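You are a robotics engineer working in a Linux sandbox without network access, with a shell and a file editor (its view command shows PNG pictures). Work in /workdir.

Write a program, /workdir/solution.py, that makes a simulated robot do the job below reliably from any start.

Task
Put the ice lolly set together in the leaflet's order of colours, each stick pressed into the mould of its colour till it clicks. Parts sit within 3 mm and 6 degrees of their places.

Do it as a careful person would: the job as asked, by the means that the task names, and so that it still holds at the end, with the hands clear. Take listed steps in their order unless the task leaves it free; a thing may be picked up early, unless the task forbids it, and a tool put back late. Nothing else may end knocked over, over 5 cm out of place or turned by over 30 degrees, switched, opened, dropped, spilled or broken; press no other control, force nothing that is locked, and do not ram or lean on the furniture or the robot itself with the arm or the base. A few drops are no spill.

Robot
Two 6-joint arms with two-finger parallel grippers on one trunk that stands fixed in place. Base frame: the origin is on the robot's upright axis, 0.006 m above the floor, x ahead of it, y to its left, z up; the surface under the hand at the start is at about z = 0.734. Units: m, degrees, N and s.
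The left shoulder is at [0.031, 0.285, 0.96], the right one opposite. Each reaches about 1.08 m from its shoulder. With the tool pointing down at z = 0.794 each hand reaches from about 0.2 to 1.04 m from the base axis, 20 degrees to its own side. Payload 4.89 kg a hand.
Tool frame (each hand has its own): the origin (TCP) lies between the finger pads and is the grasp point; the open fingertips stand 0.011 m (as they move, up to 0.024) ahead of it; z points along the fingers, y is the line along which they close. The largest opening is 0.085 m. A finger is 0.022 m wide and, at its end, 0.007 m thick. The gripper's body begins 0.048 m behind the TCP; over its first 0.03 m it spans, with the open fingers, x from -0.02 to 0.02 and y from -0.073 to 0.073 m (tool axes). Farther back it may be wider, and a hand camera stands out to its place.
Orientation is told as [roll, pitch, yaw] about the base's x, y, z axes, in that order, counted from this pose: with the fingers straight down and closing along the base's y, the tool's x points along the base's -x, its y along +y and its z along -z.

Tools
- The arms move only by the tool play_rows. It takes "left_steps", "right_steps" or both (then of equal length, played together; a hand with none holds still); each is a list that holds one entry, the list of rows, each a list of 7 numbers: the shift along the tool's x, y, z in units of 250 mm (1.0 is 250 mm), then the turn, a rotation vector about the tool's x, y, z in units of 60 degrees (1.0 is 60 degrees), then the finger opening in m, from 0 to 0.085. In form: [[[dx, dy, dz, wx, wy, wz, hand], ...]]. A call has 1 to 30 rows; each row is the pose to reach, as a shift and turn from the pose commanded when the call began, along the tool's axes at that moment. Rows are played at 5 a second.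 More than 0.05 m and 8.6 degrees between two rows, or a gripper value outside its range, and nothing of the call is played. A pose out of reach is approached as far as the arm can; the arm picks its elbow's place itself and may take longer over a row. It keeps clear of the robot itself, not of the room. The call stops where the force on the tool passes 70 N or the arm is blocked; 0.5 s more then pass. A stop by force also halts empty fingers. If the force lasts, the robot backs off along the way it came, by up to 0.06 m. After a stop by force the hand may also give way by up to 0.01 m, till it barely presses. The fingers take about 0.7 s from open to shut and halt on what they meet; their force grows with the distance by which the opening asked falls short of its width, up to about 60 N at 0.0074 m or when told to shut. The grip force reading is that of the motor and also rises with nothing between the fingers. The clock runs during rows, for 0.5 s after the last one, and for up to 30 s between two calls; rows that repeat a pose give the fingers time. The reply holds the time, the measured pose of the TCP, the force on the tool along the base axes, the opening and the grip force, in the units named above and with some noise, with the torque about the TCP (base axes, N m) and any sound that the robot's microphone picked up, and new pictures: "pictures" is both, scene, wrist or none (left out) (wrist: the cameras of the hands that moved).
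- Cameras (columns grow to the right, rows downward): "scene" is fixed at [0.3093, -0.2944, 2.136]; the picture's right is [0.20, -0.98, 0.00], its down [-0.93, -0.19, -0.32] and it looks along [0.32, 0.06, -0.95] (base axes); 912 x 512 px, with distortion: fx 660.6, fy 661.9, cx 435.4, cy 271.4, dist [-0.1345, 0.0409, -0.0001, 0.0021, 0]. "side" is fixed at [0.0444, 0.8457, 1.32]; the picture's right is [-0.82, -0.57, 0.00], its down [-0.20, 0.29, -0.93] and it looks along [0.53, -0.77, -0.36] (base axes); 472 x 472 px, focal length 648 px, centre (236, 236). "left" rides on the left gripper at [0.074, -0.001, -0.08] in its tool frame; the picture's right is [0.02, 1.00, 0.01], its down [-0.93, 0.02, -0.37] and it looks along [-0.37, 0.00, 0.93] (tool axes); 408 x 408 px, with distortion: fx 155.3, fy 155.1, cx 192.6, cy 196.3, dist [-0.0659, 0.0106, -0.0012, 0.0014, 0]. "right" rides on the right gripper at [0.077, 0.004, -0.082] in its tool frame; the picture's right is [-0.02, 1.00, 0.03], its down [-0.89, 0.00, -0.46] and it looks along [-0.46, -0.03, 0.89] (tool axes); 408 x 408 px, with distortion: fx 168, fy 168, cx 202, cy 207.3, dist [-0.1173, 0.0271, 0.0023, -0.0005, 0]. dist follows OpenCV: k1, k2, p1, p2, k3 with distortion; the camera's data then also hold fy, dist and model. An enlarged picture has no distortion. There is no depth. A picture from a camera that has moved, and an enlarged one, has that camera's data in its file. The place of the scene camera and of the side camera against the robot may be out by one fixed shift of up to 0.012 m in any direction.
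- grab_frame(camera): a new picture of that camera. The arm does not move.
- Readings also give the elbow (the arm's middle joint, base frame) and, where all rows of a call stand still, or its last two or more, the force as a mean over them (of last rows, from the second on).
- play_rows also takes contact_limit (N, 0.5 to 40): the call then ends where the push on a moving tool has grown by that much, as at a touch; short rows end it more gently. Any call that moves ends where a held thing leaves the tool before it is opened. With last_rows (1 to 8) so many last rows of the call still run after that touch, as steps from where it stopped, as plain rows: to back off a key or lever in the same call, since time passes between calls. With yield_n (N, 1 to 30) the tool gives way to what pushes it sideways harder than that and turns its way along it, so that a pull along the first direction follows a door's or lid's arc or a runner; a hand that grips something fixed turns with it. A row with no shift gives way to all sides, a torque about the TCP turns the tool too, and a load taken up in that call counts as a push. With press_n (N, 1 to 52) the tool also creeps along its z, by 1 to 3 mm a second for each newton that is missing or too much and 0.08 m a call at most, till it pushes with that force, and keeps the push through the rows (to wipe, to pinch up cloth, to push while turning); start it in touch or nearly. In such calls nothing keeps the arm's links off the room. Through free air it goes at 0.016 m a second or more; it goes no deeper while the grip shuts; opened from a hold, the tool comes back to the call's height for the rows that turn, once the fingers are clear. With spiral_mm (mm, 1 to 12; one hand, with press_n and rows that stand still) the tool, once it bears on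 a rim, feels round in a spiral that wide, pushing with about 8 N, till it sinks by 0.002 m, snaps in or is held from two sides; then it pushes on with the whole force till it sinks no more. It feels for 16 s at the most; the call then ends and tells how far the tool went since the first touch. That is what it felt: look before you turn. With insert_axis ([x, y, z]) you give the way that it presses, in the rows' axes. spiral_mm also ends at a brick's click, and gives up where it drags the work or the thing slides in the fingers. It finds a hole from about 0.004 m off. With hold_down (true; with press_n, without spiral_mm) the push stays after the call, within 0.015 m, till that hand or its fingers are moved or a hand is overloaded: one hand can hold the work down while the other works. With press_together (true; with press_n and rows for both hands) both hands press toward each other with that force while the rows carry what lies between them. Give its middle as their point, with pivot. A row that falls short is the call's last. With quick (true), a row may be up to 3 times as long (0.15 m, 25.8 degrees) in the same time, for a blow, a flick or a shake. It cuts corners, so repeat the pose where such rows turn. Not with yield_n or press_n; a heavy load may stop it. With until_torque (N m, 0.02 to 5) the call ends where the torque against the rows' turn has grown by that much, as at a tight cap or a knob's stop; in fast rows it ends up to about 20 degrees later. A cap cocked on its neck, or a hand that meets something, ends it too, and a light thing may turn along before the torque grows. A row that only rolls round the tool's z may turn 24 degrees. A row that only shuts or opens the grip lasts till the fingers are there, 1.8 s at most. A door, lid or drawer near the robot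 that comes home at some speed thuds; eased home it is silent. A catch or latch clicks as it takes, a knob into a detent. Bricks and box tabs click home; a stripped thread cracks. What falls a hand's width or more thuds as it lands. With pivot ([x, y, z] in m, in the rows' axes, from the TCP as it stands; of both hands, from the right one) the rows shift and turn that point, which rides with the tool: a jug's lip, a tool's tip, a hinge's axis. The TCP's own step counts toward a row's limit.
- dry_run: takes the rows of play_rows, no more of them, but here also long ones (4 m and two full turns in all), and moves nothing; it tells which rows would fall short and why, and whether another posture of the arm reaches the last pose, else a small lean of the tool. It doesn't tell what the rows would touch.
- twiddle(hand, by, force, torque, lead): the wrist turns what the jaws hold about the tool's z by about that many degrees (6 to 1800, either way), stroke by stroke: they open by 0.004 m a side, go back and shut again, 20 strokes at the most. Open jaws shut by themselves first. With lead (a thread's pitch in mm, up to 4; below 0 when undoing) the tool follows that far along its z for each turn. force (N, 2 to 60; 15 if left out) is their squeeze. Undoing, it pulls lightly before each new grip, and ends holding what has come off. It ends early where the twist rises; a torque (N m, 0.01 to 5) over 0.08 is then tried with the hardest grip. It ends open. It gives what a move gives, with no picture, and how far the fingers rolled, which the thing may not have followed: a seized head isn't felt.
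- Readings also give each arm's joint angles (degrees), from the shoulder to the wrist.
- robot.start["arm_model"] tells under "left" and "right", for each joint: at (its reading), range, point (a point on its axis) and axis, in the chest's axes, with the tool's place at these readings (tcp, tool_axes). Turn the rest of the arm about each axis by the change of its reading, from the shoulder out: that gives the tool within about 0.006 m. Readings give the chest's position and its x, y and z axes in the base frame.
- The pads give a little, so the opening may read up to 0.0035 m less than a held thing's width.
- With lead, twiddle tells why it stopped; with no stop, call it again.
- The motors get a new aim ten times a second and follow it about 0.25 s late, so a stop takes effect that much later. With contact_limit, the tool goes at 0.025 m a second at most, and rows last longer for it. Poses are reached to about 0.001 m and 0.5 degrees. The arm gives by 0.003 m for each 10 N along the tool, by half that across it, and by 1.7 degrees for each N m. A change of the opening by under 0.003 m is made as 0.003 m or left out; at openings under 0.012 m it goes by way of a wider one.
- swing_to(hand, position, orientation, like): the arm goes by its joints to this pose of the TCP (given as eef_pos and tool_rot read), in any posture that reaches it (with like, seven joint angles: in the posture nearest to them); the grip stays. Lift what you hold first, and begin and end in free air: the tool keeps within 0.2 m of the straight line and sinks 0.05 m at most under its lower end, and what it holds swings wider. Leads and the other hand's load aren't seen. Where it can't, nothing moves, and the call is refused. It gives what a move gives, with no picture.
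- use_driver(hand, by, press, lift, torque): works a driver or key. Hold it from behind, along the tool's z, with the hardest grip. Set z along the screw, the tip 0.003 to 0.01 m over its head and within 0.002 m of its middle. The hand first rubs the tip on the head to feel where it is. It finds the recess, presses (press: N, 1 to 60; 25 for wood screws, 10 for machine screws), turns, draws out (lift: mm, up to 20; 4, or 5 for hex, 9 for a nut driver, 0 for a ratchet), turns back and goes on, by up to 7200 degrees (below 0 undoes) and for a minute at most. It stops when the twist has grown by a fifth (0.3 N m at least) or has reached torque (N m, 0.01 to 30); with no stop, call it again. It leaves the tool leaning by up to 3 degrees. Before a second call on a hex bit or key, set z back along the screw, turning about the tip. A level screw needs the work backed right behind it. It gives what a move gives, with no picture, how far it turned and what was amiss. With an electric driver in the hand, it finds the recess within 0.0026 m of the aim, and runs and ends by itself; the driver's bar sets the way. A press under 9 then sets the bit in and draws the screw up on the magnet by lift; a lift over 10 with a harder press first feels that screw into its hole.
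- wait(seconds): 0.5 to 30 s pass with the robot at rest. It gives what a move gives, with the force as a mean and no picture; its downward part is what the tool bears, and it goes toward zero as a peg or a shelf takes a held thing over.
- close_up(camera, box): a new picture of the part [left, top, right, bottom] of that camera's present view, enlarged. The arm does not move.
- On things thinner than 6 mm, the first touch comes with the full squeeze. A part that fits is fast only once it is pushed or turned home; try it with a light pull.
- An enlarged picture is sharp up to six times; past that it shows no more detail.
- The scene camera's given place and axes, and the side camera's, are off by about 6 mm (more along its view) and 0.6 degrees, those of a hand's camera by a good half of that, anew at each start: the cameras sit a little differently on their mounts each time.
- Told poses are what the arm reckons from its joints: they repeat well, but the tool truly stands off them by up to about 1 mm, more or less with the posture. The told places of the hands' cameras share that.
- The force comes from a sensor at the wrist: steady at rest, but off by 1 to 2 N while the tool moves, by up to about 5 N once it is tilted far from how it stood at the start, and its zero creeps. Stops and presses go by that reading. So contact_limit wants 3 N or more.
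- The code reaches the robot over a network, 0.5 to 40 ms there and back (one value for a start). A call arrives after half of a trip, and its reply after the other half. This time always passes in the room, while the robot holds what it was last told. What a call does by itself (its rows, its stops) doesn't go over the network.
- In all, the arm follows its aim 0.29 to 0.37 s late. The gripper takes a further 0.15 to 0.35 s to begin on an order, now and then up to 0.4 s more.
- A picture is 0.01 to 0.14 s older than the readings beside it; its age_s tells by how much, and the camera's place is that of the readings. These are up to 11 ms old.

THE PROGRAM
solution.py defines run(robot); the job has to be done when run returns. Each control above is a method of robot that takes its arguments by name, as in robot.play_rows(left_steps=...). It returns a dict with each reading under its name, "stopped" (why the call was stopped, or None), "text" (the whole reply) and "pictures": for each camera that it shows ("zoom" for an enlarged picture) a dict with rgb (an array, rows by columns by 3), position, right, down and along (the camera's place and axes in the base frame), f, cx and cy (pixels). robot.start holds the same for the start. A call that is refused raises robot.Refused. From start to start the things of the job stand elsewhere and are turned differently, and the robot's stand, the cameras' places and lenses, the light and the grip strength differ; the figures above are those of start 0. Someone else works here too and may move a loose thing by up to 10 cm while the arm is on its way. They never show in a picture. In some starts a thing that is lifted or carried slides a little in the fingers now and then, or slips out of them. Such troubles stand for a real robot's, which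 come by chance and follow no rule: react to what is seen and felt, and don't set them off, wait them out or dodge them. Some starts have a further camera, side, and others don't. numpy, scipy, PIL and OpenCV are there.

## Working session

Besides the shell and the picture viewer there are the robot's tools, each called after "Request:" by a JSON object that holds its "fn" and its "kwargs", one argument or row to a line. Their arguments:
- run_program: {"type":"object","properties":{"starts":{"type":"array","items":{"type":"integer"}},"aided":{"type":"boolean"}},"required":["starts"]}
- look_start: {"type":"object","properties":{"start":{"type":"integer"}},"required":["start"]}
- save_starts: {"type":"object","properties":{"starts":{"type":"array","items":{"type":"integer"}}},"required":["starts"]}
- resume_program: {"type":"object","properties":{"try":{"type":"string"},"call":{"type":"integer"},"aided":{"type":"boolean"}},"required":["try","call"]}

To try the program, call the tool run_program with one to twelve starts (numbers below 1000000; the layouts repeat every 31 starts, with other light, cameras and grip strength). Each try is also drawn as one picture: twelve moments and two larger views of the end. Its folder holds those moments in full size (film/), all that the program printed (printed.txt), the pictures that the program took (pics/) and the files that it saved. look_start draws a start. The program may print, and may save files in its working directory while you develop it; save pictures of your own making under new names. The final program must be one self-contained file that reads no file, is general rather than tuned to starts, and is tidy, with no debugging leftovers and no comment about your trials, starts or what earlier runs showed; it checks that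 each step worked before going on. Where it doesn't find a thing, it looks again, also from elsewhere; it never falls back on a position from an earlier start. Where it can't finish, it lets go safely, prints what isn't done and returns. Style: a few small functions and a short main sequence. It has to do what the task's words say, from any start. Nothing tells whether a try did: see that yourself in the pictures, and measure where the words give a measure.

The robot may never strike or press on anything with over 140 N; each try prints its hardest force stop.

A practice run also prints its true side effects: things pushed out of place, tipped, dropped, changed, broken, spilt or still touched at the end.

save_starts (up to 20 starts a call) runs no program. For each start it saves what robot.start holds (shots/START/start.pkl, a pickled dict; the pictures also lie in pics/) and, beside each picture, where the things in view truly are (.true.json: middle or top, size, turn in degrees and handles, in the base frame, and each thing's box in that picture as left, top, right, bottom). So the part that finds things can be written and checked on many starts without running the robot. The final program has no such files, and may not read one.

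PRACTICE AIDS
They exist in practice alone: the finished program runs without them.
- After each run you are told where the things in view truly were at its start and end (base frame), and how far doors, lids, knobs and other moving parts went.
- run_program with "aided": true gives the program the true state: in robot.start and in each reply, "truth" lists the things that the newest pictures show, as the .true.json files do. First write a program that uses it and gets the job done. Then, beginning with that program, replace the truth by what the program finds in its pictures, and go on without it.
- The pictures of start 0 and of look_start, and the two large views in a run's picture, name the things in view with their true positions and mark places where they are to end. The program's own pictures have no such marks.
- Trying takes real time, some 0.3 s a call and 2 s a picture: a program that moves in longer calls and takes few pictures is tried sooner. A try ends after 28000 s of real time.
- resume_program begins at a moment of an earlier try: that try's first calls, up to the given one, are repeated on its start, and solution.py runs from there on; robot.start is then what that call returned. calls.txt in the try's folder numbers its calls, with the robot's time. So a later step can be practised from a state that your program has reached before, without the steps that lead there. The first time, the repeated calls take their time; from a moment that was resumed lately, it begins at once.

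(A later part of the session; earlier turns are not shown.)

```bash
cd /workdir && cat src/50_*.py src/60_*.py
```

```text
# ---------------------------------------------------------------- arms

UPPER_ARM, FOREARM, WRIST_ASIDE, WRIST_AHEAD, HAND = 0.425, 0.392, 0.134, 0.1, 0.242
SHOULDER = np.array([0.06, 0.42, 0.96])
JOINT_LIMITS = np.array([[-100, 100], [-60, 110], [6, 158], [-40, 250], [15, 165], [-172, 172]])
MIRRORS = {"left": np.eye(4), "right": np.diag([1.0, -1, 1, 1])}
HOME = pose((0.33, 0.45, 1.03)) @ DOWN
WIDE_OPEN = 0.085


def joints_for(side, places):
    """The joint angles for tool poses, elbow up; not a number where they are out of reach."""
    places = MIRRORS[side] @ places @ MIRRORS[side]
    x, z = places[..., :3, 0], places[..., :3, 2]
    wrist = places[..., :3, 3] - HAND * z - SHOULDER
    with np.errstate(invalid="ignore"):
        pan = np.arctan2(wrist[..., 1], wrist[..., 0]) + np.arcsin(WRIST_ASIDE / norm(wrist[..., :2], axis=-1))
        out = np.stack([np.cos(pan), np.sin(pan), 0 * pan], -1)
        aside = np.cross((0, 0, 1), out)
        ahead = unit(np.cross(z, aside))
        far, high = dot(wrist - WRIST_AHEAD * ahead, out), (wrist - WRIST_AHEAD * ahead)[..., 2]
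        elbow = np.arccos((far ** 2 + high ** 2 - UPPER_ARM ** 2 - FOREARM ** 2) / (2 * UPPER_ARM * FOREARM))
        lift = np.arctan2(far, high) - np.arctan2(FOREARM * np.sin(elbow), UPPER_ARM + FOREARM * np.cos(elbow))
        bend = lift + elbow + np.arctan2(ahead[..., 2], dot(ahead, out))
        roll = np.arctan2(dot(np.cross(ahead, x), z), -dot(ahead, x))
        return np.degrees(np.stack([-pan, lift, elbow, bend, np.arccos(-dot(z, aside)), roll], -1))


def place_for(side, joints):
    pan, lift, elbow, bend, swing, roll = joints
    place = (pose(SHOULDER) @ turn("z", -pan) @ turn("y", lift) @ shift(z=UPPER_ARM) @ turn("y", elbow)
             @ shift(z=FOREARM) @ turn("y", -bend) @ shift(WRIST_AHEAD, -WRIST_ASIDE) @ turn("x", swing - 90)
             @ turn("z", roll) @ shift(z=-HAND) @ DOWN)
    return MIRRORS[side] @ place @ MIRRORS[side]


def strain(side, places):
    """A cost that grows near the joints' limits and is infinite beyond them."""
    joints = joints_for(side, places)
    room = np.minimum(joints - JOINT_LIMITS[:, 0], JOINT_LIMITS[:, 1] - joints)
    cost = dot((1 - ramp(room, 0, np.array([20, 20, 25, 30, 30, 15]))) ** 2, (1, 1, 3, 2, 2, 2))
    return np.where((room > 0).all(-1), cost, np.inf)


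def rows_between(start, goal, stride=0.045):
    twist = twist_of(inv(start) @ goal)
    return max(norm(twist[:3]) / stride, np.degrees(norm(twist[3:])) / 8)


def sweep(side, start, goal):
    """Tool poses along the straight way of the joints, each at most one row from the last."""
    ends = joints_for(side, np.array([start, goal]))
    for count in itertools.count(int(rows_between(start, goal)) + 1):
        places = [place_for(side, joints) for joints in np.linspace(*ends, count + 1)]
        if all(rows_between(a, b) <= 1 for a, b in zip(places, places[1:])):
            return places[1:]


class Arm:
    """One arm with its camera and what it holds."""

    def __init__(self, robot, side):
        self.robot, self.side, self.home = robot, side, MIRRORS[side] @ HOME @ MIRRORS[side]
        self.opening, self.part, self.grasp, self.clicked = WIDE_OPEN, None, None, False
        self.update(robot.start)
        self.camera = Camera(robot, side, self)

    def update(self, reply):
        roll, pitch, yaw = reply[f"{self.side}_tool_rot"]
        self.place = pose(reply[f"{self.side}_eef_pos"]) @ turn("z", yaw) @ turn("y", pitch) @ turn("x", roll) @ DOWN
        self.width = reply[f"{self.side}_grip_width"]
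        if self.part:
            self.part.place = self.place @ inv(self.grasp.hold)

    def play(self, places, **options):
        """Move through tool poses; a held part that is gone afterwards is trouble."""
        twists = [twist_of(inv(self.place) @ place) for place in places]
        rows = [np.r_[twist[:3] / 0.25, np.degrees(twist[3:]) / 60, self.opening].tolist() for twist in twists]
        try:
            reply = self.robot.play_rows(**{f"{self.side}_steps": [rows]}, **options)
        except self.robot.Refused as refusal:
            raise Trouble(f"a move was refused: {refusal}") from refusal
        self.update(reply)
        self.clicked |= "snap" in str(reply.get("heard"))
        if self.part and self.width < min(self.grasp.width - 2.5 * MM, self.opening + 1.5 * MM):
            part, self.part = self.part, None
            raise Trouble(f"the {part} slipped out of the fingers")
        return reply

    def trace(self, places):
        """Move through any number of poses in free air, and come to rest."""
        places = places + places[-1:]
        for first in range(0, len(places), 21):
            chunk = places[first:first + 21]
            reply = self.play(chunk)
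            if rows_between(self.place, chunk[-1]) > 0.5:
                raise Trouble(f"the {self.side} arm stopped short: {reply['stopped']}")

    def line(self, goal, stride=0.03):
        """Tool poses along a straight line."""
        count, twist = int(rows_between(self.place, goal, stride)) + 1, twist_of(inv(self.place) @ goal)
        return [self.place @ twisted(twist * (k + 1) / count) for k in range(count)]

    def slide(self, goal, stride=0.03):
        self.trace(self.line(goal, stride))

    def feel(self, goal, limit):
        """Go slowly toward a pose; True if something was touched on the way."""
        return bool(self.play(self.line(goal, max(4 * MM, norm((goal - self.place)[:3, 3]) / 25)),
                              contact_limit=limit)["stopped"])

    def push_down(self, force):
        """Bear down with a force for a while. Gives how far the hand sank."""
        height = self.place[2, 3]
        self.play([self.place] * 7, press_n=force, insert_axis=(-self.place[2, :3]).tolist())
        return height - self.place[2, 3]

    def spread(self, opening):
        if opening != self.opening:
            self.opening = opening
            self.play([self.place])

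    def close_on(self, part, grasp):
        self.spread(max(0, grasp.width - 8 * MM))
        if abs(self.width - grasp.width) > 2 * MM:
            width = self.width
            self.let_go()
            raise Trouble(f"the fingers shut to {width / MM:.1f} mm, not on the {part}")
        self.part, self.grasp, self.clicked = part, grasp, False

    def let_go(self, room=5 * MM):
        """Open a little and back away along the fingers."""
        self.part = None
        self.spread(min(WIDE_OPEN, max(self.width + 2 * room, 0.014)))
        self.slide(self.place @ shift(z=-0.05), 0.02)

    def raised(self, place, height):
        """A pose like the given one but at a height, drawn in toward the shoulder as far as needed."""
        inward = unit((MIRRORS[self.side][:3, :3] @ SHOULDER - place[:3, 3]) * (1, 1, 0))
        for pull in np.arange(0, 0.3, 0.01):
            higher = pose(pull * inward + (0, 0, max(0, height - place[2, 3]))) @ place
            if joints_for(self.side, higher)[2] > 20:
                return higher
        return place

    def travel(self, goal, obstacles):
        """Go to a pose by the most direct way that keeps the hand and its load off the obstacles."""
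        def room(place):
            load = [self.part.at(place @ inv(self.grasp.hold))] if self.part else []
            return min(clearance(thing, obstacles, 0.025) for thing in [gripper(place, opening)] + load)

        if rows_between(self.place, goal) < 0.06:
            return
        opening, obstacles = max(self.opening, self.width), [thing for thing in obstacles if thing is not self.part]
        ends = [(self.place, room(self.place)), (goal, room(goal))]
        heights = min(self.place[2, 3], goal[2, 3]) + np.array([0.03, 0.06, 0.1, 0.15, 0.24])
        routes = [[]] + [[self.raised(end, height) for end, _ in ends] for height in heights]
        routes += [[route[0], self.home, route[1]] for route in routes[-2:]]
        best = (-np.inf, [])
        for route in routes:
            stops = [self.place, *route, goal]
            if np.isfinite(joints_for(self.side, np.array(stops))).all():
                places = [place for a, b in zip(stops, stops[1:]) if rows_between(a, b) > 0.01
                          for place in sweep(self.side, a, b)]
                spare = min(room(place) - min(0.024, *(gap - 2 * MM + 0.2 * norm((place - end)[:3, 3])
                                                       for end, gap in ends)) for place in places)
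                best = best_of([best, (spare, places)])
                if spare >= 0:
                    break
        if best[0] < -0.012:
            raise Trouble(f"the {self.side} arm finds no clear way")
        self.trace(best[1])


# ---------------------------------------------------------------- choosing grasps

Grasp = namedtuple("Grasp", "top width cost hold")

# Where parts may be gripped: whether by the top end, the point (x, z), the turn of the closing line
# from the part's y, the width there, how far the fingertips may go past the point, and a cost.
SITES = {
    "rack": [(True, (x, 4), 0, RACK_WIDTH, (9, 5, 3), abs(x) / 25) for x in (0, -15, 15, -30, 30)]
            + [(True, (0, 4), 90, 17, (9, 6, 3), 1)],
    "mould": [(True, (0, 73), 0, 47, (7, 3), 0), (True, (0, 73), 90, 27, (7, 3), 0.1),
              (False, (0, 32), 0, 40, (7, 4), 0), (False, (0, 32), 90, 20, (9, 4), 0),
              (False, (0, 44), 0, 40, (7, 4), 0.5), (False, (0, 44), 90, 20, (9, 4), 0.5)],
    "stick": [(True, (0, 76), 90, 11.5, (13, 8, 4), 0), (True, (0, 76), 0, 21, (13, 8, 4), 1),
              (False, (0, 24), 0, 10, (9, 5), 0), (False, (0, 24), 90, 3.6, (9, 5), 0.2),
              (False, (0, 14), 0, 10, (9, 5), 0.5), (False, (0, 30), 0, 10, (9, 5), 0.3),
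              (False, (0, 48), 0, 47, (8, 4), 1.5), (False, (0, 48), 90, 27, (8, 4), 1.5)],
}
# How far above its seat a part hovers, and below which height it has found its way in.
HOVER = {"rack": 0.03, "mould": 0.08, "stick": 0.065}
ENTRY = {"rack": 0.012, "mould": 0.044, "stick": 0.042}
HAND_OVER_COST = 2.5


@lru_cache(None)
def grasps(kind, size):
    """All ways to hold a part; hold is the tool's pose in the part's frame."""
    result = []
    for top, (x, z), across, width, depths, cost in SITES[kind]:
        width *= size * MM
        for flip, lean, depth in itertools.product((0, 180), range(-180, 180, 10), depths):
            if abs(lean) <= 130 if top else abs(lean) >= 60:
                hold = (shift(x * size * MM, 0, z * size * MM) @ turn("z", across + flip) @ turn("y", lean) @ DOWN
                        @ shift(z=depth * MM - fingertip(width)))
                crowding = 0 if top else max(0, 90 - abs(lean)) / 20
                result.append(Grasp(top, width, cost + crowding + (depths[0] - depth) / 10, hold))
    return result


def cheapest(options, surcharge):
    """The least cost and its item among (cost, item) options; surcharges are reckoned only as needed."""
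    best = (np.inf, None)
    for cost, item in sorted(options, key=lambda option: option[0]):
        if cost >= best[0]:
            break
        best = min(best, (cost + surcharge(item), item), key=lambda option: option[0])
    return best


def finger_room(place, width, obstacles):
    """A cost for how tight it is round a hand at a pose, and how far each finger should stand off."""
    options = []
    for room in (6 * MM, 3 * MM, 1.5 * MM):
        closing = fingertip(width) - fingertip(width + 2 * room)
        gap = clearance(gripper(place @ shift(z=max(closing, 0)), width + 2 * room), obstacles, 4 * MM)
        if gap > 0:
            gap = min(clearance(gripper(place @ shift(z=-back), width + 2 * room), obstacles, gap)
                      for back in (0.015, 0.035))
        options.append((4 * (1 - min(gap, room) / (4 * MM)) ** 2 if gap > 0.3 * MM else np.inf, -room))
        if not -5 * MM < gap < room / 2:
            break
    return min(options)[0], -min(options)[1]


def slant(places):
    """The angle of the tool against straight down."""
    return np.degrees(np.arccos(np.clip(-places[..., 2, 2], -1, 1)))


def seatings(bench, side, part, choices):
    """For each grasp and each way round, the cost of seating a part with it, obstacles aside."""
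    options = []
    for seat in (bench.seat(part), bench.seat(part) @ turn("z", 180)):
        places = seat @ np.array([grasp.hold for grasp in choices])
        costs = (strain(side, places) + strain(side, shift(z=HOVER[part.kind]) @ places)) / 2
        costs += np.where(slant(places) < 52, (slant(places) / 25) ** 2, np.inf)
        options += [(cost + grasp.cost, (grasp, seat)) for cost, grasp in zip(costs, choices) if grasp.top]
    return [option for option in options if option[0] < np.inf]


def seating_room(bench, part, grasp, seat):
    return finger_room(seat @ grasp.hold, grasp.width, bench.obstacles(part))


def best_seating(bench, side, part, choices):
    return cheapest(seatings(bench, side, part, choices), lambda item: seating_room(bench, part, *item)[0])


def plan_pick(bench, arms, part, shunned):
    """The arm and grasp that take a part up and, directly or by hand-overs, lead to its seat best."""
    choices, obstacles = grasps(part.kind, bench.size), bench.obstacles()
    places = part.place @ np.array([grasp.hold for grasp in choices])
    onward = {arm: best_seating(bench, arm.side, part, choices)[0] for arm in arms}
    options = []
    for arm, other in itertools.permutations(arms):
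        costs = sum(strain(arm.side, p) for p in (places, places @ shift(z=-0.07), shift(z=0.07) @ places)) / 3
        costs += np.where(slant(places) < 65, (slant(places) / 35) ** 2, np.inf)
        costs += abs(joints_for(arm.side, places) - joints_for(arm.side, arm.place)).max(1) / 300
        for cost, grasp in zip(costs, choices):
            if cost < np.inf:
                cost += sum(2 for failed in shunned if rows_between(failed.hold, grasp.hold, 5 * MM) < 2)
                options += [(cost + extra, (arm, grasp, seat))
                            for extra, (_, seat) in (seatings(bench, arm.side, part, [grasp]) if grasp.top else ())]
                if part.kind != "rack":
                    extra = 2 * HAND_OVER_COST + onward[arm] if grasp.top else HAND_OVER_COST + onward[other]
                    options.append((cost + grasp.cost + extra, (arm, grasp, None)))

    def surcharge(item):
        arm, grasp, seat = item
        cost = finger_room(part.place @ grasp.hold, grasp.width, obstacles)[0]
        if cost < np.inf:
            eye = (part.place @ grasp.hold @ shift(z=-0.07) @ arm.camera.mount)[:3, 3]
            cost += 2 * np.any([thing.hides(part.points[::20], eye) for thing in bench.besides(part)], 0).mean()
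            cost += 0 if seat is None else seating_room(bench, part, grasp, seat)[0]
        return cost

    _, choice = cheapest(options, surcharge)
    if not choice:
        raise Trouble(f"no hand can get at the {part}")
    return choice[:2]


def plan_hand_over(bench, giver, taker):
    """The taker's grasp, and the pose in which the giver holds the part out to it."""
    part, held = giver.part, giver.grasp
    choices = [grasp for grasp in grasps(part.kind, bench.size)
               if grasp.top != held.top and grasp.hold[:3, 2] @ held.hold[:3, 2] < 0.3]
    if held.top:
        options = [(grasp.cost + abs(grasp.hold[:3, 2] @ held.hold[:3, 2] + 0.3), (grasp, None)) for grasp in choices]
    else:
        options = seatings(bench, taker.side, part, choices)
    obstacles, best = [gripper(held.hold, held.width + 0.01), part.at(np.eye(4))], {}

    def surcharge(item):
        grasp, seat = item
        cost = finger_room(grasp.hold, grasp.width, obstacles)[0]
        if cost < np.inf:
            best[id(item)] = meeting(bench, giver, taker, grasp, seat)
            cost += best[id(item)][0] + (0 if seat is None else seating_room(bench, part, grasp, seat)[0])
        return cost

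    _, choice = cheapest(options, surcharge)
    if not choice:
        raise Trouble(f"the {part} can't be passed to the other hand")
    return choice[0], best[id(choice)][1]


@lru_cache(None)
def attitudes():
    """Tool orientations from straight down to level."""
    return np.array([turn("z", heading) @ turn("y", lean) @ turn("z", roll) @ DOWN for lean in range(10, 91, 10)
                     for heading in range(0, 360, 15) for roll in range(0, 360, 15)])


def meeting(bench, giver, taker, grasp, seat):
    """The easiest pose for a part between two hands, each on its own side, with its cost."""
    spot = (0.54, 0, bench.level + 0.14)
    while min(thing.gap(np.array([spot]), 0.15) for thing in bench.besides(giver.part)) < 0.14:
        spot += np.array([0, 0, 0.02])
    giving = pose(spot) @ attitudes()
    taking = giving @ inv(giver.grasp.hold) @ grasp.hold
    apart = (taking - giving)[:, 1, 2] * MIRRORS[giver.side][1, 1] * HAND
    usable = (apart > 0.24) & (slant(taking) < 95)
    giving, taking = giving[usable], taking[usable]
    costs = strain(giver.side, giving) + strain(taker.side, taking) + strain(taker.side, taking @ shift(z=-0.08))
    costs += strain(giver.side, giving @ shift(z=-0.05)) + 5 * np.maximum(0, 0.32 - apart[usable])
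    costs += (slant(giving) / 120) ** 2 + (slant(taking) / 120) ** 2
    onward = [] if seat is None else [(taker, taking, seat @ grasp.hold)]
    for arm, places, other_end in [(giver, giving, giver.place), (taker, taking, taker.place)] + onward:
        costs += abs(joints_for(arm.side, places) - joints_for(arm.side, other_end)).max(1) / 500
    if not np.isfinite(costs).any():
        return np.inf, None
    return np.nanmin(costs), giving[np.nanargmin(costs)] @ inv(giver.grasp.hold)
```

```bash
cd /workdir && cat src/70_*.py; cat dev/debug.py; cat dev/build.sh dev/tr dev/lg dev/sh dev/ld.py
```

```text
# ---------------------------------------------------------------- the job

def offset(part, seat):
    """How far a part's top is from where it would be on its seat, in the seat's axes."""
    top = (0, 0, part.shape.highs[:, 2].max())
    return (part.outward(top) - part.at(seat).outward(top)) @ seat[:3, :3]


class Job:
    def __init__(self, robot):
        self.arms = [Arm(robot, side) for side in MIRRORS]
        self.scene, self.bench = Camera(robot, "scene"), Bench(level=0.74)
        self.shunned = []

    def other(self, arm):
        return self.arms[arm is self.arms[0]]

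    def obstacles(self, arm):
        return self.bench.obstacles() + [gripper(self.other(arm).place, self.other(arm).width)]

    def move(self, arm, goal):
        arm.travel(goal, self.obstacles(arm))

    def park(self, *arms):
        for arm in arms:
            self.move(arm, arm.home)

    # ------------------------------------------------------------ looking

    def aim(self, arm, point, distance, roll=0):
        """Bring an open hand's camera to look down at a point from a distance."""
        self.park(self.other(arm))
        toward = point - MIRRORS[arm.side][:3, :3] @ SHOULDER
        heading, sight = np.degrees(np.arctan2(toward[1], toward[0])), (arm.camera.mount @ shift(z=distance))[:3, 3]
        for lean in range(0, 60, 5):
            place = pose(point) @ turn("z", heading) @ turn("y", -lean) @ turn("z", roll) @ DOWN @ pose(-sight)
            if strain(arm.side, place) < 0.5:
                arm.opening = WIDE_OPEN
                return self.move(arm, place)
        raise Trouble(f"the {arm.side} camera can't be brought to look there")

    def overviews(self):
        """Whole pictures of the table: from the scene camera, then from the hands."""
        yield self.scene.overview()
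        for arm, (x, y) in itertools.product(self.arms, [(0.85, 0.15), (0.6, 0.15), (0.8, 0.55)]):
            self.aim(arm, np.array([x, y * MIRRORS[arm.side][1, 1], self.bench.level]), 0.45)
            yield arm.camera.overview()

    def find_fixtures(self):
        """Find the large things that are not known. Gives their matches."""
        bench, matches = self.bench, []
        for overview in self.overviews():
            for kind in [kind for kind in FIXTURES if kind not in bench.things]:
                if result := bench.find_fixture(overview, kind):
                    bench.things[kind], bench.size = result[0], bench.size or result[0].size
                    matches += settle(result[1][0].view, result[0], bench.besides(result[0]), 0.004, 0.01)[2]
                    if "board" in kind:
                        balance(matches[-1].view, result[0])
            if all(kind in bench.things for kind in FIXTURES):
                return matches
        raise Trouble(f"the {bench.missing()[0]} is not to be seen")

    def sight_pads(self, arm):
        """Matches of a hand's own finger pads, whose place is known, in its camera."""
        view = arm.camera.look(apply(arm.place, np.array([0, 0, -0.008])), 0.07)
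        view.fingers = []
        known = Thing("pads", arm.place, shape=Shape(pads(arm.width / MM), spacing=1.0))
        trials = [known.at(known.place @ shift(y=y, z=z)) for y in (-4 * MM, 0, 4 * MM) for z in (-6 * MM, 0, 6 * MM)]
        score, matches = best_of(fit([trial], view, [movable([trial], 5, 0.5, view.place)], [],
                                     (6, 4, 3, 2, 1.5, 1, 0.7)) for trial in trials)
        return [found._replace(thing=known) for found in matches if score > 0.4]

    def calibrate(self):
        """Find the large things in all cameras, and so the cameras' errors, the table and the set's size."""
        bench = self.bench = Bench(self.bench.level)
        self.park(*self.arms)
        matches, freedoms = self.find_fixtures(), [mounting(self.scene, 15, 1)]
        for arm, own in zip(self.arms, (["mould board", "rack"], ["stick board"])):
            for kinds, roll in ((own, 0), (["stand"], -45), (["stand"], 45)):
                middle = bench.things[kinds[0]].middle
                self.aim(arm, middle, 0.33, roll)
                view = arm.camera.look(middle, 0.21)
                for thing in map(bench.things.get, kinds):
                    _, seen, _ = settle(view, thing, bench.besides(thing), 0.05, 0.05)
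                    matches += fit([seen], view, [movable([seen], 10, 2), resizable([seen], 0.03)], [])[1]
                    if "board" in thing.kind:
                        balance(view, seen)
                freedoms.append(standpoint(view, 0.6, 0.1))
            matches += self.sight_pads(arm)
            freedoms.append(mounting(arm.camera, 4, 0.5))
        matches = [m._replace(thing=bench.things.get(m.thing.kind, m.thing)) for m in matches]
        leaflet, kit = bench.things["leaflet"], bench.besides(bench.things["leaflet"])
        for thing in kit:
            thing.size = bench.size
        freedoms += [movable([thing], (40, 40, 0), (0, 0, 5)) for thing in bench.besides()]
        freedoms += [movable([bench.things["rack"]], (0, 0, 4), 2), movable(bench.besides(), (0, 0, 20), 0),
                     resizable(kit, 0.03), resizable([leaflet], 0.03), movable([leaflet], 0, 3)]
        adjust(freedoms, (60, 40, 20, 10, 5, 3, 2, 1.5, 1, 1), lambda reach: matches)
        if min(agreement([found], 1.5 * MM) for found in matches) < 0.4:
            raise Trouble("the cameras disagree about where things stand")
        bench.level, bench.size, bench.size_doubt = bench.things["stand"].place[2, 3], kit[0].size, 0

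    def read_leaflet(self):
        """Read the order of the colours, with the scene camera or else with a hand's."""
        bench, arm = self.bench, self.arms[1]
        bench.order = read_order(self.scene, bench.things["leaflet"])
        if not bench.order:
            self.aim(arm, bench.things["leaflet"].outward((0.15, 0.06, 0)), 0.35)
            bench.order = read_order(arm.camera, bench.things["leaflet"])
            self.park(arm)
        if not bench.order:
            raise Trouble("the leaflet can't be read")
        for camera in [self.scene] + [arm.camera for arm in self.arms]:
            camera.hues = bench.order

    def survey(self, needed):
        """With the hands out of the way, check on all things and search for those that are gone."""
        bench = self.bench
        self.park(*self.arms)
        for thing in bench.besides(*bench.built):
            if not bench.follow(self.scene, thing):
                if thing.kind == "stand":
                    self.find_assembly()
                else:
                    del bench.things[str(thing)]
        self.find_fixtures()
        self.park(*self.arms)
        if not bench.order:
            self.read_leaflet()
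        for overview in self.overviews() if bench.missing() else ():
            bench.find_parts(overview)
            if needed in bench.things:
                break
        if needed not in bench.things:
            raise Trouble(f"the {needed} is not to be seen")

    def find_assembly(self):
        """Find the stand, with what is built on it, after it was moved."""
        bench, before, lead = self.bench, self.bench.things["stand"].place, self.bench.assembly()[:2][-1]
        for overview in self.overviews():
            for _, guess in search(overview, [spun(lead, yaw) for yaw in range(-60, 61, 3)], 0.2, 3 * MM)[:6:2]:
                bench.move_stand(guess.place @ inv(lead.place) @ before)
                if bench.follow(overview.camera, bench.things["stand"]):
                    return
                bench.move_stand(before)
        raise Trouble("the stand is not to be seen")

    def look_at_held(self, arm):
        """See how the held part sits between the fingers."""
        part, results = arm.part, []
        view = arm.camera.look(part.middle, part.shape.radius + 0.01)
        pivot = arm.place @ shift(z=fingertip(arm.width) - 0.01)
        for slip in (np.eye(4), turn("y", -10), turn("y", 10), shift(-0.005), shift(0.005), shift(z=0.007)):
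            trial = part.at(pivot @ slip @ inv(pivot) @ part.place)
            freedom = movable([trial], (4, 0.4, 4), (1.5, 10, 1.5), pivot)
            results.append((fit([trial], view, [freedom], self.bench.besides(part))[0] - 0.03 * bool(results), trial))
        score, seen = best_of(results)
        if score < 0.4:
            raise Trouble(f"the {part} is not seen between the fingers")
        part.place, arm.grasp = seen.place, arm.grasp._replace(hold=inv(seen.place) @ arm.place)

    # ------------------------------------------------------------ handling

    def approach(self, arm, place):
        """Bring the open hand to where it sees what it is to grip at a pose."""
        for back in (0.07, 0.09, 0.11, 0.14, 0.18):
            if clearance(gripper(place @ shift(z=-back), WIDE_OPEN), self.obstacles(arm), 0.016) > 0.015:
                break
        if clearance(gripper(arm.place, WIDE_OPEN), self.obstacles(arm), 0.01) < 5 * MM:
            arm.slide(arm.place @ shift(z=-0.05))
        arm.opening = WIDE_OPEN
        self.move(arm, place @ shift(z=-back))
        if arm.width < WIDE_OPEN - 5 * MM:
            arm.play([arm.place] * 3)

    def grip(self, arm, part, grasp):
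        place = part.place @ grasp.hold
        arm.opening = grasp.width + 2 * finger_room(place, grasp.width, self.obstacles(arm))[1]
        arm.trace(arm.line(place @ shift(z=-norm((place - arm.place)[:3, 3]))))
        if arm.width > arm.opening + 4 * MM:
            arm.play([arm.place] * 2)
        arm.slide(place @ shift(z=-0.035))
        if arm.feel(place, 6) and norm((place - arm.place)[:3, 3]) > 2.5 * MM:
            arm.slide(arm.place @ shift(z=-0.06))
            raise Trouble(f"the fingers met something on the way to the {part}")
        arm.close_on(part, grasp)

    def pick(self, part):
        """Take a part up from where it lies. Gives the arm that holds it."""
        arm, grasp = plan_pick(self.bench, self.arms, part, self.shunned)
        for _ in range(3):
            self.park(self.other(arm))
            self.approach(arm, part.place @ grasp.hold)
            planned = arm, part.place @ grasp.hold
            if not self.bench.follow(arm.camera, part):
                self.shunned.append(grasp)
                raise Trouble(f"the {part} is not where it was")
            arm, grasp = plan_pick(self.bench, self.arms, part, self.shunned)
            if arm is planned[0] and rows_between(planned[1], part.place @ grasp.hold, 0.01) < 2:
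                self.shunned.append(grasp)
                self.grip(arm, part, grasp)
                self.shunned.pop()
                return arm
        raise Trouble(f"the {part} looks different from each side")

    def hand_over(self, giver):
        """Pass the held part to the other hand, which takes its other end. Gives that arm."""
        taker, part = self.other(giver), giver.part
        grasp, place = plan_hand_over(self.bench, giver, taker)
        self.move(giver, place @ giver.grasp.hold)
        self.look_at_held(giver)
        self.approach(taker, part.place @ grasp.hold)
        view = taker.camera.look(part.middle, 0.07)
        score, seen = refine(part, view, [gripper(giver.place, giver.width)])
        if score < 0.5:
            raise Trouble(f"the {part} is not seen in the other hand")
        part.place = seen.place
        self.grip(taker, part, grasp)
        giver.let_go()
        self.park(giver)
        return taker

    def can_seat(self, arm):
        """Whether the held part is better seated as it is held than after further hand-overs."""
        cost = best_seating(self.bench, arm.side, arm.part, [arm.grasp])[0]
        best = best_seating(self.bench, arm.side, arm.part, grasps(arm.part.kind, self.bench.size))[0]
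        return cost < best + 2.5 * HAND_OVER_COST or arm.part.kind == "rack"

    def hover(self, arm):
        """Bring the held part over its seat, looking at both. Gives the seat."""
        bench, part = self.bench, arm.part
        _, choice = best_seating(bench, arm.side, part, [arm.grasp])
        if not choice:
            raise Trouble(f"the {part} can't be seated as it is held")
        way_round, aside = inv(bench.seat(part)) @ choice[1], 0.11 * (part.kind == "rack")
        lookouts = [choice[1] @ shift(0, y, HOVER[part.kind] + aside / 3) @ arm.grasp.hold for y in (-aside, aside)]
        self.move(arm, min(lookouts, key=lambda place: norm((place - arm.home)[:3, 3])))
        self.look_at_held(arm)
        view = arm.camera.look(part.at(choice[1]).middle, 0.2 if part.kind == "rack" else 0.12)
        if not bench.follow_stand(view):
            self.move(arm, shift(0.25, 0, -0.05) @ arm.home)
            self.find_assembly()
            return None
        if part.kind == "stick":
            mould = bench.things[f"{part.colour} mould"]
            fit([mould], view, [movable([mould], (0.5, 0.5, 0), (0, 0, 1))], bench.besides(mould), (2, 1.5, 1))
        return bench.seat(part) @ way_round

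    def entered(self, part):
        x, y, z = offset(part, self.bench.seat(part))
        return norm((x, y)) < 8 * MM and -0.015 < z < ENTRY[part.kind] and upright(part)

    def insert(self, arm):
        """Lower the held part into its seat, feeling round for it if it lands on an edge."""
        part = arm.part
        for x, y in ((0, 0), (0, 0), (0, 0), (1, 0), (-1, 0), (0, 1), (0, -1)):
            if (seat := self.hover(arm)) is not None:
                place = seat @ shift(1.5 * MM * x, 1.5 * MM * y) @ arm.grasp.hold
                self.move(arm, shift(z=HOVER[part.kind] - 5 * MM) @ place)
                arm.feel(shift(z=-4 * MM) @ place, 5)
                if self.entered(part):
                    return
                arm.slide(shift(z=HOVER[part.kind]) @ place, 0.015)
        raise Trouble(f"the {part} does not go in")

    def press(self, arm):
        """Press the held part home, harder whenever it stalls. A stick is home when it clicks."""
        def home():
            return arm.clicked if part.kind == "stick" else offset(part, self.bench.seat(part))[2] < 2 * MM

        part, force = arm.part, 25
        if not home():
            while force <= 52 and not home():
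                force += 9 if arm.push_down(force) < 3 * MM else 0
            arm.push_down(6)

    def put_in(self, name):
        """Take a part to its seat and make sure that it sits there."""
        bench, part = self.bench, self.bench.things[name]
        arm = self.pick(part)
        if not self.entered(part):
            arm.slide(shift(z=0.07) @ arm.place, 0.012)
            for _ in range(4):
                if not self.can_seat(arm):
                    arm = self.hand_over(arm)
            self.insert(arm)
        self.press(arm)
        arm.let_go(finger_room(arm.place, arm.width, bench.obstacles(part))[1] / (1 + (part.kind == "rack")))
        part.place = bench.seat(part)
        if not (arm.clicked or self.seen_seated(arm.camera, part)):
            raise Trouble(f"the {part} is not home")
        bench.built.append(part)

    def seen_seated(self, camera, part):
        bench = self.bench
        view = camera.look(part.middle, 0.2 if part.kind == "rack" else 0.1)
        if not bench.follow_stand(view):
            return False
        seat = part.place = bench.seat(part)
        score, _ = fit([part], view, [movable([part], 2, 2)], bench.besides(part))
        if score < 0.45 or norm(offset(part, seat)) > 2.5 * MM:
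            return False
        twist = twist_of(inv(seat) @ part.place)
        part.place = seat @ twisted(np.r_[offset(part, seat)[:2], 0, 0, 0, twist[5]])
        return True

    def set_down(self, arm):
        """Put what a hand holds on a free spot of the table."""
        bench, part = self.bench, arm.part
        spots = np.array([(x, y * MIRRORS[arm.side][1, 1], bench.level + 0.01)
                          for x in (0.55, 0.5, 0.6) for y in np.arange(0.05, 0.45, 0.05)])
        spot = max(spots, key=lambda spot: min(thing.gap(spot[None], 0.16) for thing in bench.besides(part)))
        place = pose(spot) @ DOWN
        place = shift(z=bench.level - part.at(place @ inv(arm.grasp.hold)).points[:, 2].min()) @ place
        self.park(self.other(arm))
        self.move(arm, shift(z=0.04) @ place)
        arm.feel(shift(z=-0.01) @ place, 4)
        arm.let_go(0.012)

    def free_hands(self):
        for arm in self.arms:
            if arm.part:
                self.set_down(arm)

    def attempt(self, what, step, recover, tries):
        """Try a step, with a recovery before each further try; True once it has worked."""
        for attempt in range(tries):
            try:
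                if attempt:
                    self.free_hands()
                    recover()
                step()
                return True
            except Trouble as trouble:
                print(f"{what}: {trouble}")
        return False

    def install(self, name):
        def step():
            if name not in self.bench.things:
                self.survey(name)
            self.put_in(name)
        self.shunned = []
        return self.attempt(name, step, lambda: self.survey(name), 6)


def run(robot):
    job = Job(robot)
    undone = ["rack"] + [f"{colour} {kind}" for kind in RESTS for colour in HUES]
    if (job.attempt("calibration", job.calibrate, lambda: None, 4)
            and job.attempt("survey", lambda: job.survey("rack"), lambda: None, 3) and job.install("rack")):
        undone.remove("rack")
        for kind, colour in itertools.product(RESTS, job.bench.order):
            if (kind == "mould" or f"{colour} mould" not in undone) and job.install(f"{colour} {kind}"):
                undone.remove(f"{colour} {kind}")
    job.attempt("letting go", lambda: (job.free_hands(), job.park(*job.arms)), lambda: None, 3)
    print("Not done: " + ", ".join(undone) if undone else "The set is put together.")


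# ================= debugging hooks (dev only)
import re, os, pickle, time, traceback
np.set_printoptions(precision=1, suppress=True, linewidth=200)
DBG = dict(n=0, t=0, truth=[], calls=0, last=None)
import builtins
def log(*a):
    with open('log.txt', 'a') as f: builtins.print(f"[{DBG['t']:.0f} #{DBG['calls']}]", *a, file=f)
def print(*a):
    log('!!', *a)
    if a[0].startswith(('Not done', 'The set', 'Trace')): builtins.print(a[0][-600:])
def shot(view, things, others, text):
    k = 1.5 if view.raw.shape[1] < 500 else 1
    im = cv2.resize(np.uint8(view.raw * 255), None, fx=k, fy=k, interpolation=cv2.INTER_CUBIC)
    for t in things:
        sh = view.visible(t, [o for o in [*things, *others] if o is not t])
        for p in (view.project(t.outward(t.shape.points[sh])) + .5) * k - .5:
            cv2.circle(im, (int(p[0] * 16), int(p[1] * 16)), 10, (255, 0, 255) if t.colour not in ('purple', 'red') else (0, 255, 255), -1, cv2.LINE_AA, 4)
    if k == 1: im = im[:, 150:-150].copy()
    DBG['n'] += 1; text = f"{DBG['n']} {view.camera.name} {text}"
    cv2.putText(im, text, (3, 16), 0, 0.55, (0, 0, 0), 3); cv2.putText(im, text, (3, 16), 0, 0.55, (255, 255, 255), 1)
    cv2.imwrite(f"d{DBG['n']:03d}.jpg", im[..., ::-1]); return f"d{DBG['n']}"
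def terr(t):
    c = [x for x in DBG['truth'] if x['name'].endswith(t.kind)]
    if not c: return ''
    x = min(c, key=lambda x: norm(x['centre'] - t.middle))
    return f"err {(t.middle - x['centre']) * 1000} tilt {np.degrees(np.arccos(min(1, t.place[2, 2]))):.0f}/{x['tilt']}"
class Spy:
    def __init__(s, r): s.r = r; s.start = r.start; s.Refused = r.Refused
    def __getattr__(s, n):
        def f(**k):
            o = getattr(s.r, n)(**k); DBG['calls'] += 1; DBG['t'] = o.get('time', DBG['t']); DBG['last'] = o
            if o.get('truth'): DBG['truth'] = o['truth']
            if n == 'play_rows':
                side = 'left' if 'left_steps' in k else 'right'; F = np.array(o[side + '_wrist_force'])
                if o['stopped'] or o.get('heard') or norm(F) > 9 or 'press_n' in k:
                    log('  .', side, {a: b for a, b in k.items() if a in ('press_n', 'contact_limit')}, np.array(o[side + '_eef_pos']) * 1000, 'F', F, 'g', o[side + '_grip_width'], re.sub(r"stopped in row (\d+).*?: (the )?", r"r\1 ", o["stopped"] or "")[:26], o.get('heard') or '')
            return o
        return f
def wrap(owner, name, after=None, before=None):
    g = globals() if owner is None else None
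    f = g[name] if g else getattr(owner, name)
    def w(*a, **k):
        s = before(*a) if before else None
        r = f(*a, **k)
        if after: after(r, s, *a)
        return r
    if g: g[name] = w
    else: setattr(owner, name, w)
def desc(g): return f"{'top' if g.top else 'low'} w{g.width * 1000:.0f} lean {slant(g.hold):.0f} cost {g.cost:.1f}"
wrap(Camera, 'close_up', lambda r, s, *a: DBG.update(view=r, best=0))
wrap(None, 'fit', lambda r, s, *a: DBG.update(best=max(DBG['best'], r[0]), fit=r[0]))
wrap(None, 'adjust', lambda r, s, f, reaches, m: reaches[0] > 50 and log('cal', [(x.view.camera.name[0], x.thing.kind[:7], round(float(agreement([x], .0015)), 2)) for x in m(0)]))
wrap(Bench, 'find_fixture', lambda r, s, b, ov, kind: log('fixture', kind, bool(r), round(DBG['best'], 2), r and shot(DBG['view'], [r[0]], [], kind)))
wrap(Bench, 'name_parts', lambda r, s, b, found, cols: found and log('found', [(str(p), round(float(sc), 2), round(float(g[p.colour]), 1)) for sc, p, g in found]))
wrap(Bench, 'follow', lambda r, s, b, cam, t: (cam.arm or not r) and log('follow', cam.name, t, bool(r), round(DBG['best'], 2), 'moved', (t.middle - s) * 1000, terr(t), shot(DBG['view'], [t], b.besides(t), f'follow {t}')), lambda b, cam, t: t.middle)
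wrap(Bench, 'follow_stand', lambda r, s, b, v: log(' stand', bool(r), round(DBG['best'], 2), 'moved', (b.things['stand'].middle - s) * 1000, shot(v, b.assembly(), b.besides(*b.assembly()), 'stand')), lambda b, v: b.things['stand'].middle)
wrap(None, 'plan_pick', lambda r, s, b, arms, p, sh: log('plan', p, r[0].side, desc(r[1]), 'slant %.0f' % slant(p.place @ r[1].hold), 'room', np.array(finger_room(p.place @ r[1].hold, r[1].width, b.obstacles())) * (1, 1000), '%.1fs' % (time.process_time() - s)), lambda *a: time.process_time())
wrap(None, 'plan_hand_over', lambda r, s, b, g, t: log('hand over', desc(r[0]), 'slants %.0f %.0f' % (slant(r[1] @ g.grasp.hold), slant(r[1] @ r[0].hold)), '%.1fs' % (time.process_time() - s)), lambda *a: time.process_time())
wrap(Job, 'look_at_held', lambda r, s, j, arm: log(' held', round(DBG['best'], 2), 'slid', twist_of(inv(arm.grasp.hold) @ s) * ([1000] * 3 + [57.3] * 3), terr(arm.part), shot(DBG['view'], [arm.part], j.bench.besides(arm.part), 'held')), lambda j, arm: arm.grasp.hold)
wrap(Job, 'grip', lambda r, s, j, arm, p, g: log(' gripped %.1f/%.1f' % (arm.width * 1000, g.width * 1000)), lambda j, arm, p, g: j.other(arm).part and log(' taker sees', round(DBG['best'], 2), twist_of(inv(p.place) @ j.other(arm).place @ inv(j.other(arm).grasp.hold)) * ([1000] * 3 + [57.3] * 3), terr(p), shot(DBG['view'], [p], [gripper(j.other(arm).place, j.other(arm).width)], 'taker')))
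wrap(Arm, 'feel', lambda r, s, arm, *a: arm.part and log(' feel', r, offset(arm.part, JOB[0].bench.seat(arm.part)) * 1000))
wrap(Job, 'press', lambda r, s, j, arm, *a: log(' press', arm.clicked, offset(arm.part, j.bench.seat(arm.part)) * 1000))
wrap(None, 'offset', lambda r, s, *a: DBG.update(off=r))
wrap(Job, 'seen_seated', lambda r, s, j, cam, p: log('SEATED' if r else 'NOT SEATED', p, round(DBG['fit'], 2), DBG['off'] * 1000, terr(p), shot(DBG['view'], [p], j.bench.besides(p), 'seated')))
JOB = []
wrap(Job, '__init__', lambda r, s, j, *a: JOB.append(j))
def dump(j, name): pickle.dump(dict(level=j.bench.level, size=j.bench.size, order=j.bench.order, built=[str(t) for t in j.bench.built], things={k: (t.kind, t.place, t.size, t.colour) for k, t in j.bench.things.items()}, cams={c.name: (c.error, c.gains, c.mount) for c in [j.scene] + [a.camera for a in j.arms]}), open(name, 'wb'))
wrap(Job, 'survey', lambda r, s, j, *a: (log('surveyed, missing', j.bench.missing(), 'level %.4f size %.4f' % (j.bench.level, j.bench.size)), dump(j, f"bench{DBG['calls']:04d}.pkl")))
plain_run = run
def run(robot):
    try: plain_run(Spy(robot))
    except Exception: print(traceback.format_exc())
    log('cpu', time.process_time())
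#!/bin/bash
cd /workdir; cat src/*.py > solution.py; [ "$1" = dbg ] && cat dev/debug.py >> solution.py; python3 -c "import solution" && wc -l solution.py
#!/bin/bash
# trouble summary of a run
for d in /workdir/runs/$1_start*; do echo "== $(basename $d)"; grep -E '!!' $d/log.txt | grep -v "Not done\|The set" | sed -E 's/^\[[0-9]+ (#[0-9]+)\] !! (.*)$/\2\t\1/' | awk -F'\t' '{if($1==p){s=s" "$2}else{if(p)print "  "p,s;p=$1;s=$2}}END{if(p)print "  "p,s}' | cut -c1-150; done
#!/bin/bash
# lg RUN START FROM TO : log lines by call number
awk -v a=$3 -v b=$4 '{n=$2; gsub(/[#\]]/,"",n); if (n+0>=a && n+0<=b) print}' /workdir/runs/$1_start$2/log.txt | sed -E 's/stopped in row ([0-9]+) \([a-z ]+\): the (.{16}).*( snap| thud|$)/r\1 \2\3/; s/\{.contact_limit.: /{cl /; s/  +/ /g; s/\[ /[/g' | cut -c1-${5:-150}
#!/bin/bash
# sh RUN START COLS SCALE n n n
cd /workdir; rm -f v/*.jpg; d=runs/$1_start$2; c=$3; s=$4; shift 4
python3 dev/tile.py v/a.jpg $c $s $(for n in "$@"; do printf "$d/d%03d.jpg " $n; done)
import sys, pickle, glob, types
sys.path.insert(0, '/workdir')
src = ''.join(open(f).read() for f in sorted(glob.glob('/workdir/src/*.py')))
exec(compile(src, 'src', 'exec'), globals())
np.set_printoptions(precision=2, suppress=True, linewidth=200)
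def load(path):
    d = pickle.load(open(path, 'rb')); b = Bench(d['level']); b.size, b.order, b.size_doubt = d['size'], d['order'], 0
    b.things = {k: Thing(*v) for k, v in d['things'].items()}; b.built = [b.things[k] for k in d['built']]
    arms = []
    for side in MIRRORS:
        a = Arm.__new__(Arm); a.side = side; a.home = a.place = MIRRORS[side] @ HOME @ MIRRORS[side]; a.part = a.grasp = None; a.width = a.opening = WIDE_OPEN
        a.camera = types.SimpleNamespace(mount=d['cams'][side][2]); arms.append(a)
    return b, arms
```

View /workdir/start0/pics/000_scene.png

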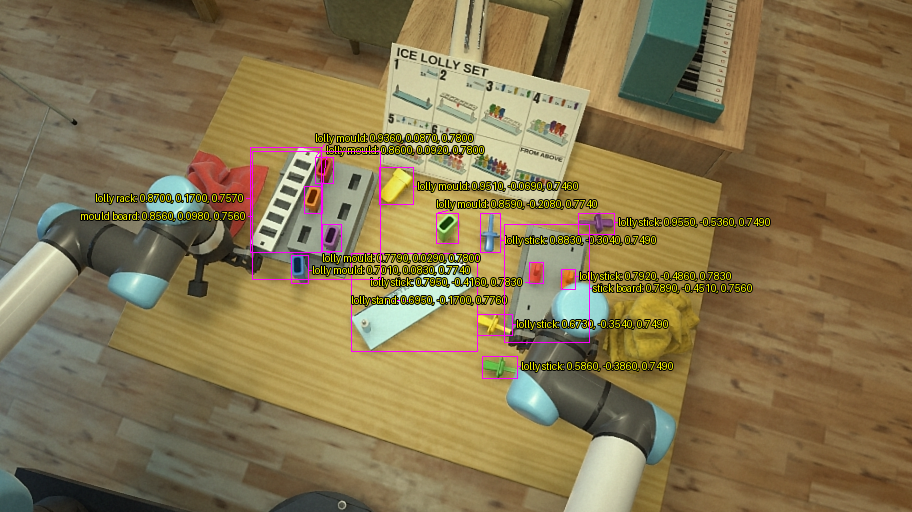

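```bash
cd /workdir && ls runs/018_start3 | head -30; ls dev; cat dev/truths.py dev/why.py dev/sub.py; ls shots | head -50
```

```text
bench0045.pkl
calls.txt
d001.jpg
d002.jpg
d003.jpg
d004.jpg
d005.jpg
d006.jpg
d007.jpg
d008.jpg
d009.jpg
d010.jpg
d011.jpg
d012.jpg
d013.jpg
d014.jpg
d015.jpg
d016.jpg
d017.jpg
d018.jpg
d019.jpg
d020.jpg
d021.jpg
d022.jpg
d023.jpg
d024.jpg
d025.jpg
d026.jpg
d027.jpg
d028.jpg
at.py
base0.py
base1.py
build.sh
cam.py
debug.py
kin.py
ld.py
lg
off.py
probe.py
sh
sub.py
t_pads.py
t_survey.py
tile.py
tr
truths.py
why.py
zp
import json,glob,os,numpy as np
def truth(s):
    out={}
    for f in glob.glob(f'/workdir/shots/{s}/**/*.true.json',recursive=True):
        T=json.load(open(f)); T=T if isinstance(T,list) else T.get('things',T)
        for t in T: out[(t['name'],tuple(t['centre']))]=t
    return list(out.values())
STARTS=sorted(int(x) for x in os.listdir('/workdir/shots'))
import sys; sys.path.insert(0,'/workdir/dev')
from ld import *
from collections import Counter
def why(b,arms,name):
    p=b.things[name]; print(name,'at',p.middle,'axis',p.place[:3,2],'x',p.place[:3,0], {str(t):round(1000*float(c),1) for t in b.obstacles(p) if (c:=clearance(p,[t],.05))<.049})
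    rows=[]
    for g in grasps(p.kind,b.size):
        pl=p.place@g.hold
        if slant(pl)<80:
            st=min(float(sum(strain(a.side,q) for q in (pl,pl@shift(z=-.07),shift(z=.07)@pl))) for a in arms)
            st1=min(float(strain(a.side,pl)) for a in arms)
            if st1<np.inf:
                cl={str(t):round(1000*float(c),1) for t in b.obstacles() if (c:=clearance(gripper(pl,g.width+.003),[t],.004))<.003}
                rows.append((min(cl.values(),default=3),'top' if g.top else 'low',round(g.width*1000),'z',round(g.hold[2,3]*1000),'lean',round(slant(g.hold)),'slant',round(slant(pl)),'strain',round(st,1),cl))
    for r in sorted(rows,key=lambda r:-r[0])[:6]: print('  ',*r)
    print('  reachable',len(rows))
if __name__=='__main__':
    b,arms=load(sorted(glob.glob(f'/workdir/runs/{sys.argv[1]}_start{sys.argv[2]}/bench*'))[int(sys.argv[4]) if len(sys.argv)>4 else -1]); why(b,arms,sys.argv[3])
def sub(p,a,b,n=1):
    p = p if '/' in p else [f'src/{x}' for x in __import__('os').listdir('src') if p in x][0]
    s=open(p).read(); assert s.count(a)>=1,(p,a); open(p,'w').write(s.replace(a,b) if n==0 else s.replace(a,b,n))
0
1
10
11
12
13
15
16
17
18
19
2
20
21
22
23
24
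25
26
27
28
29
3
30
31
32
33
34
35
36
37
38
4
45
5
6
7
8
9
```

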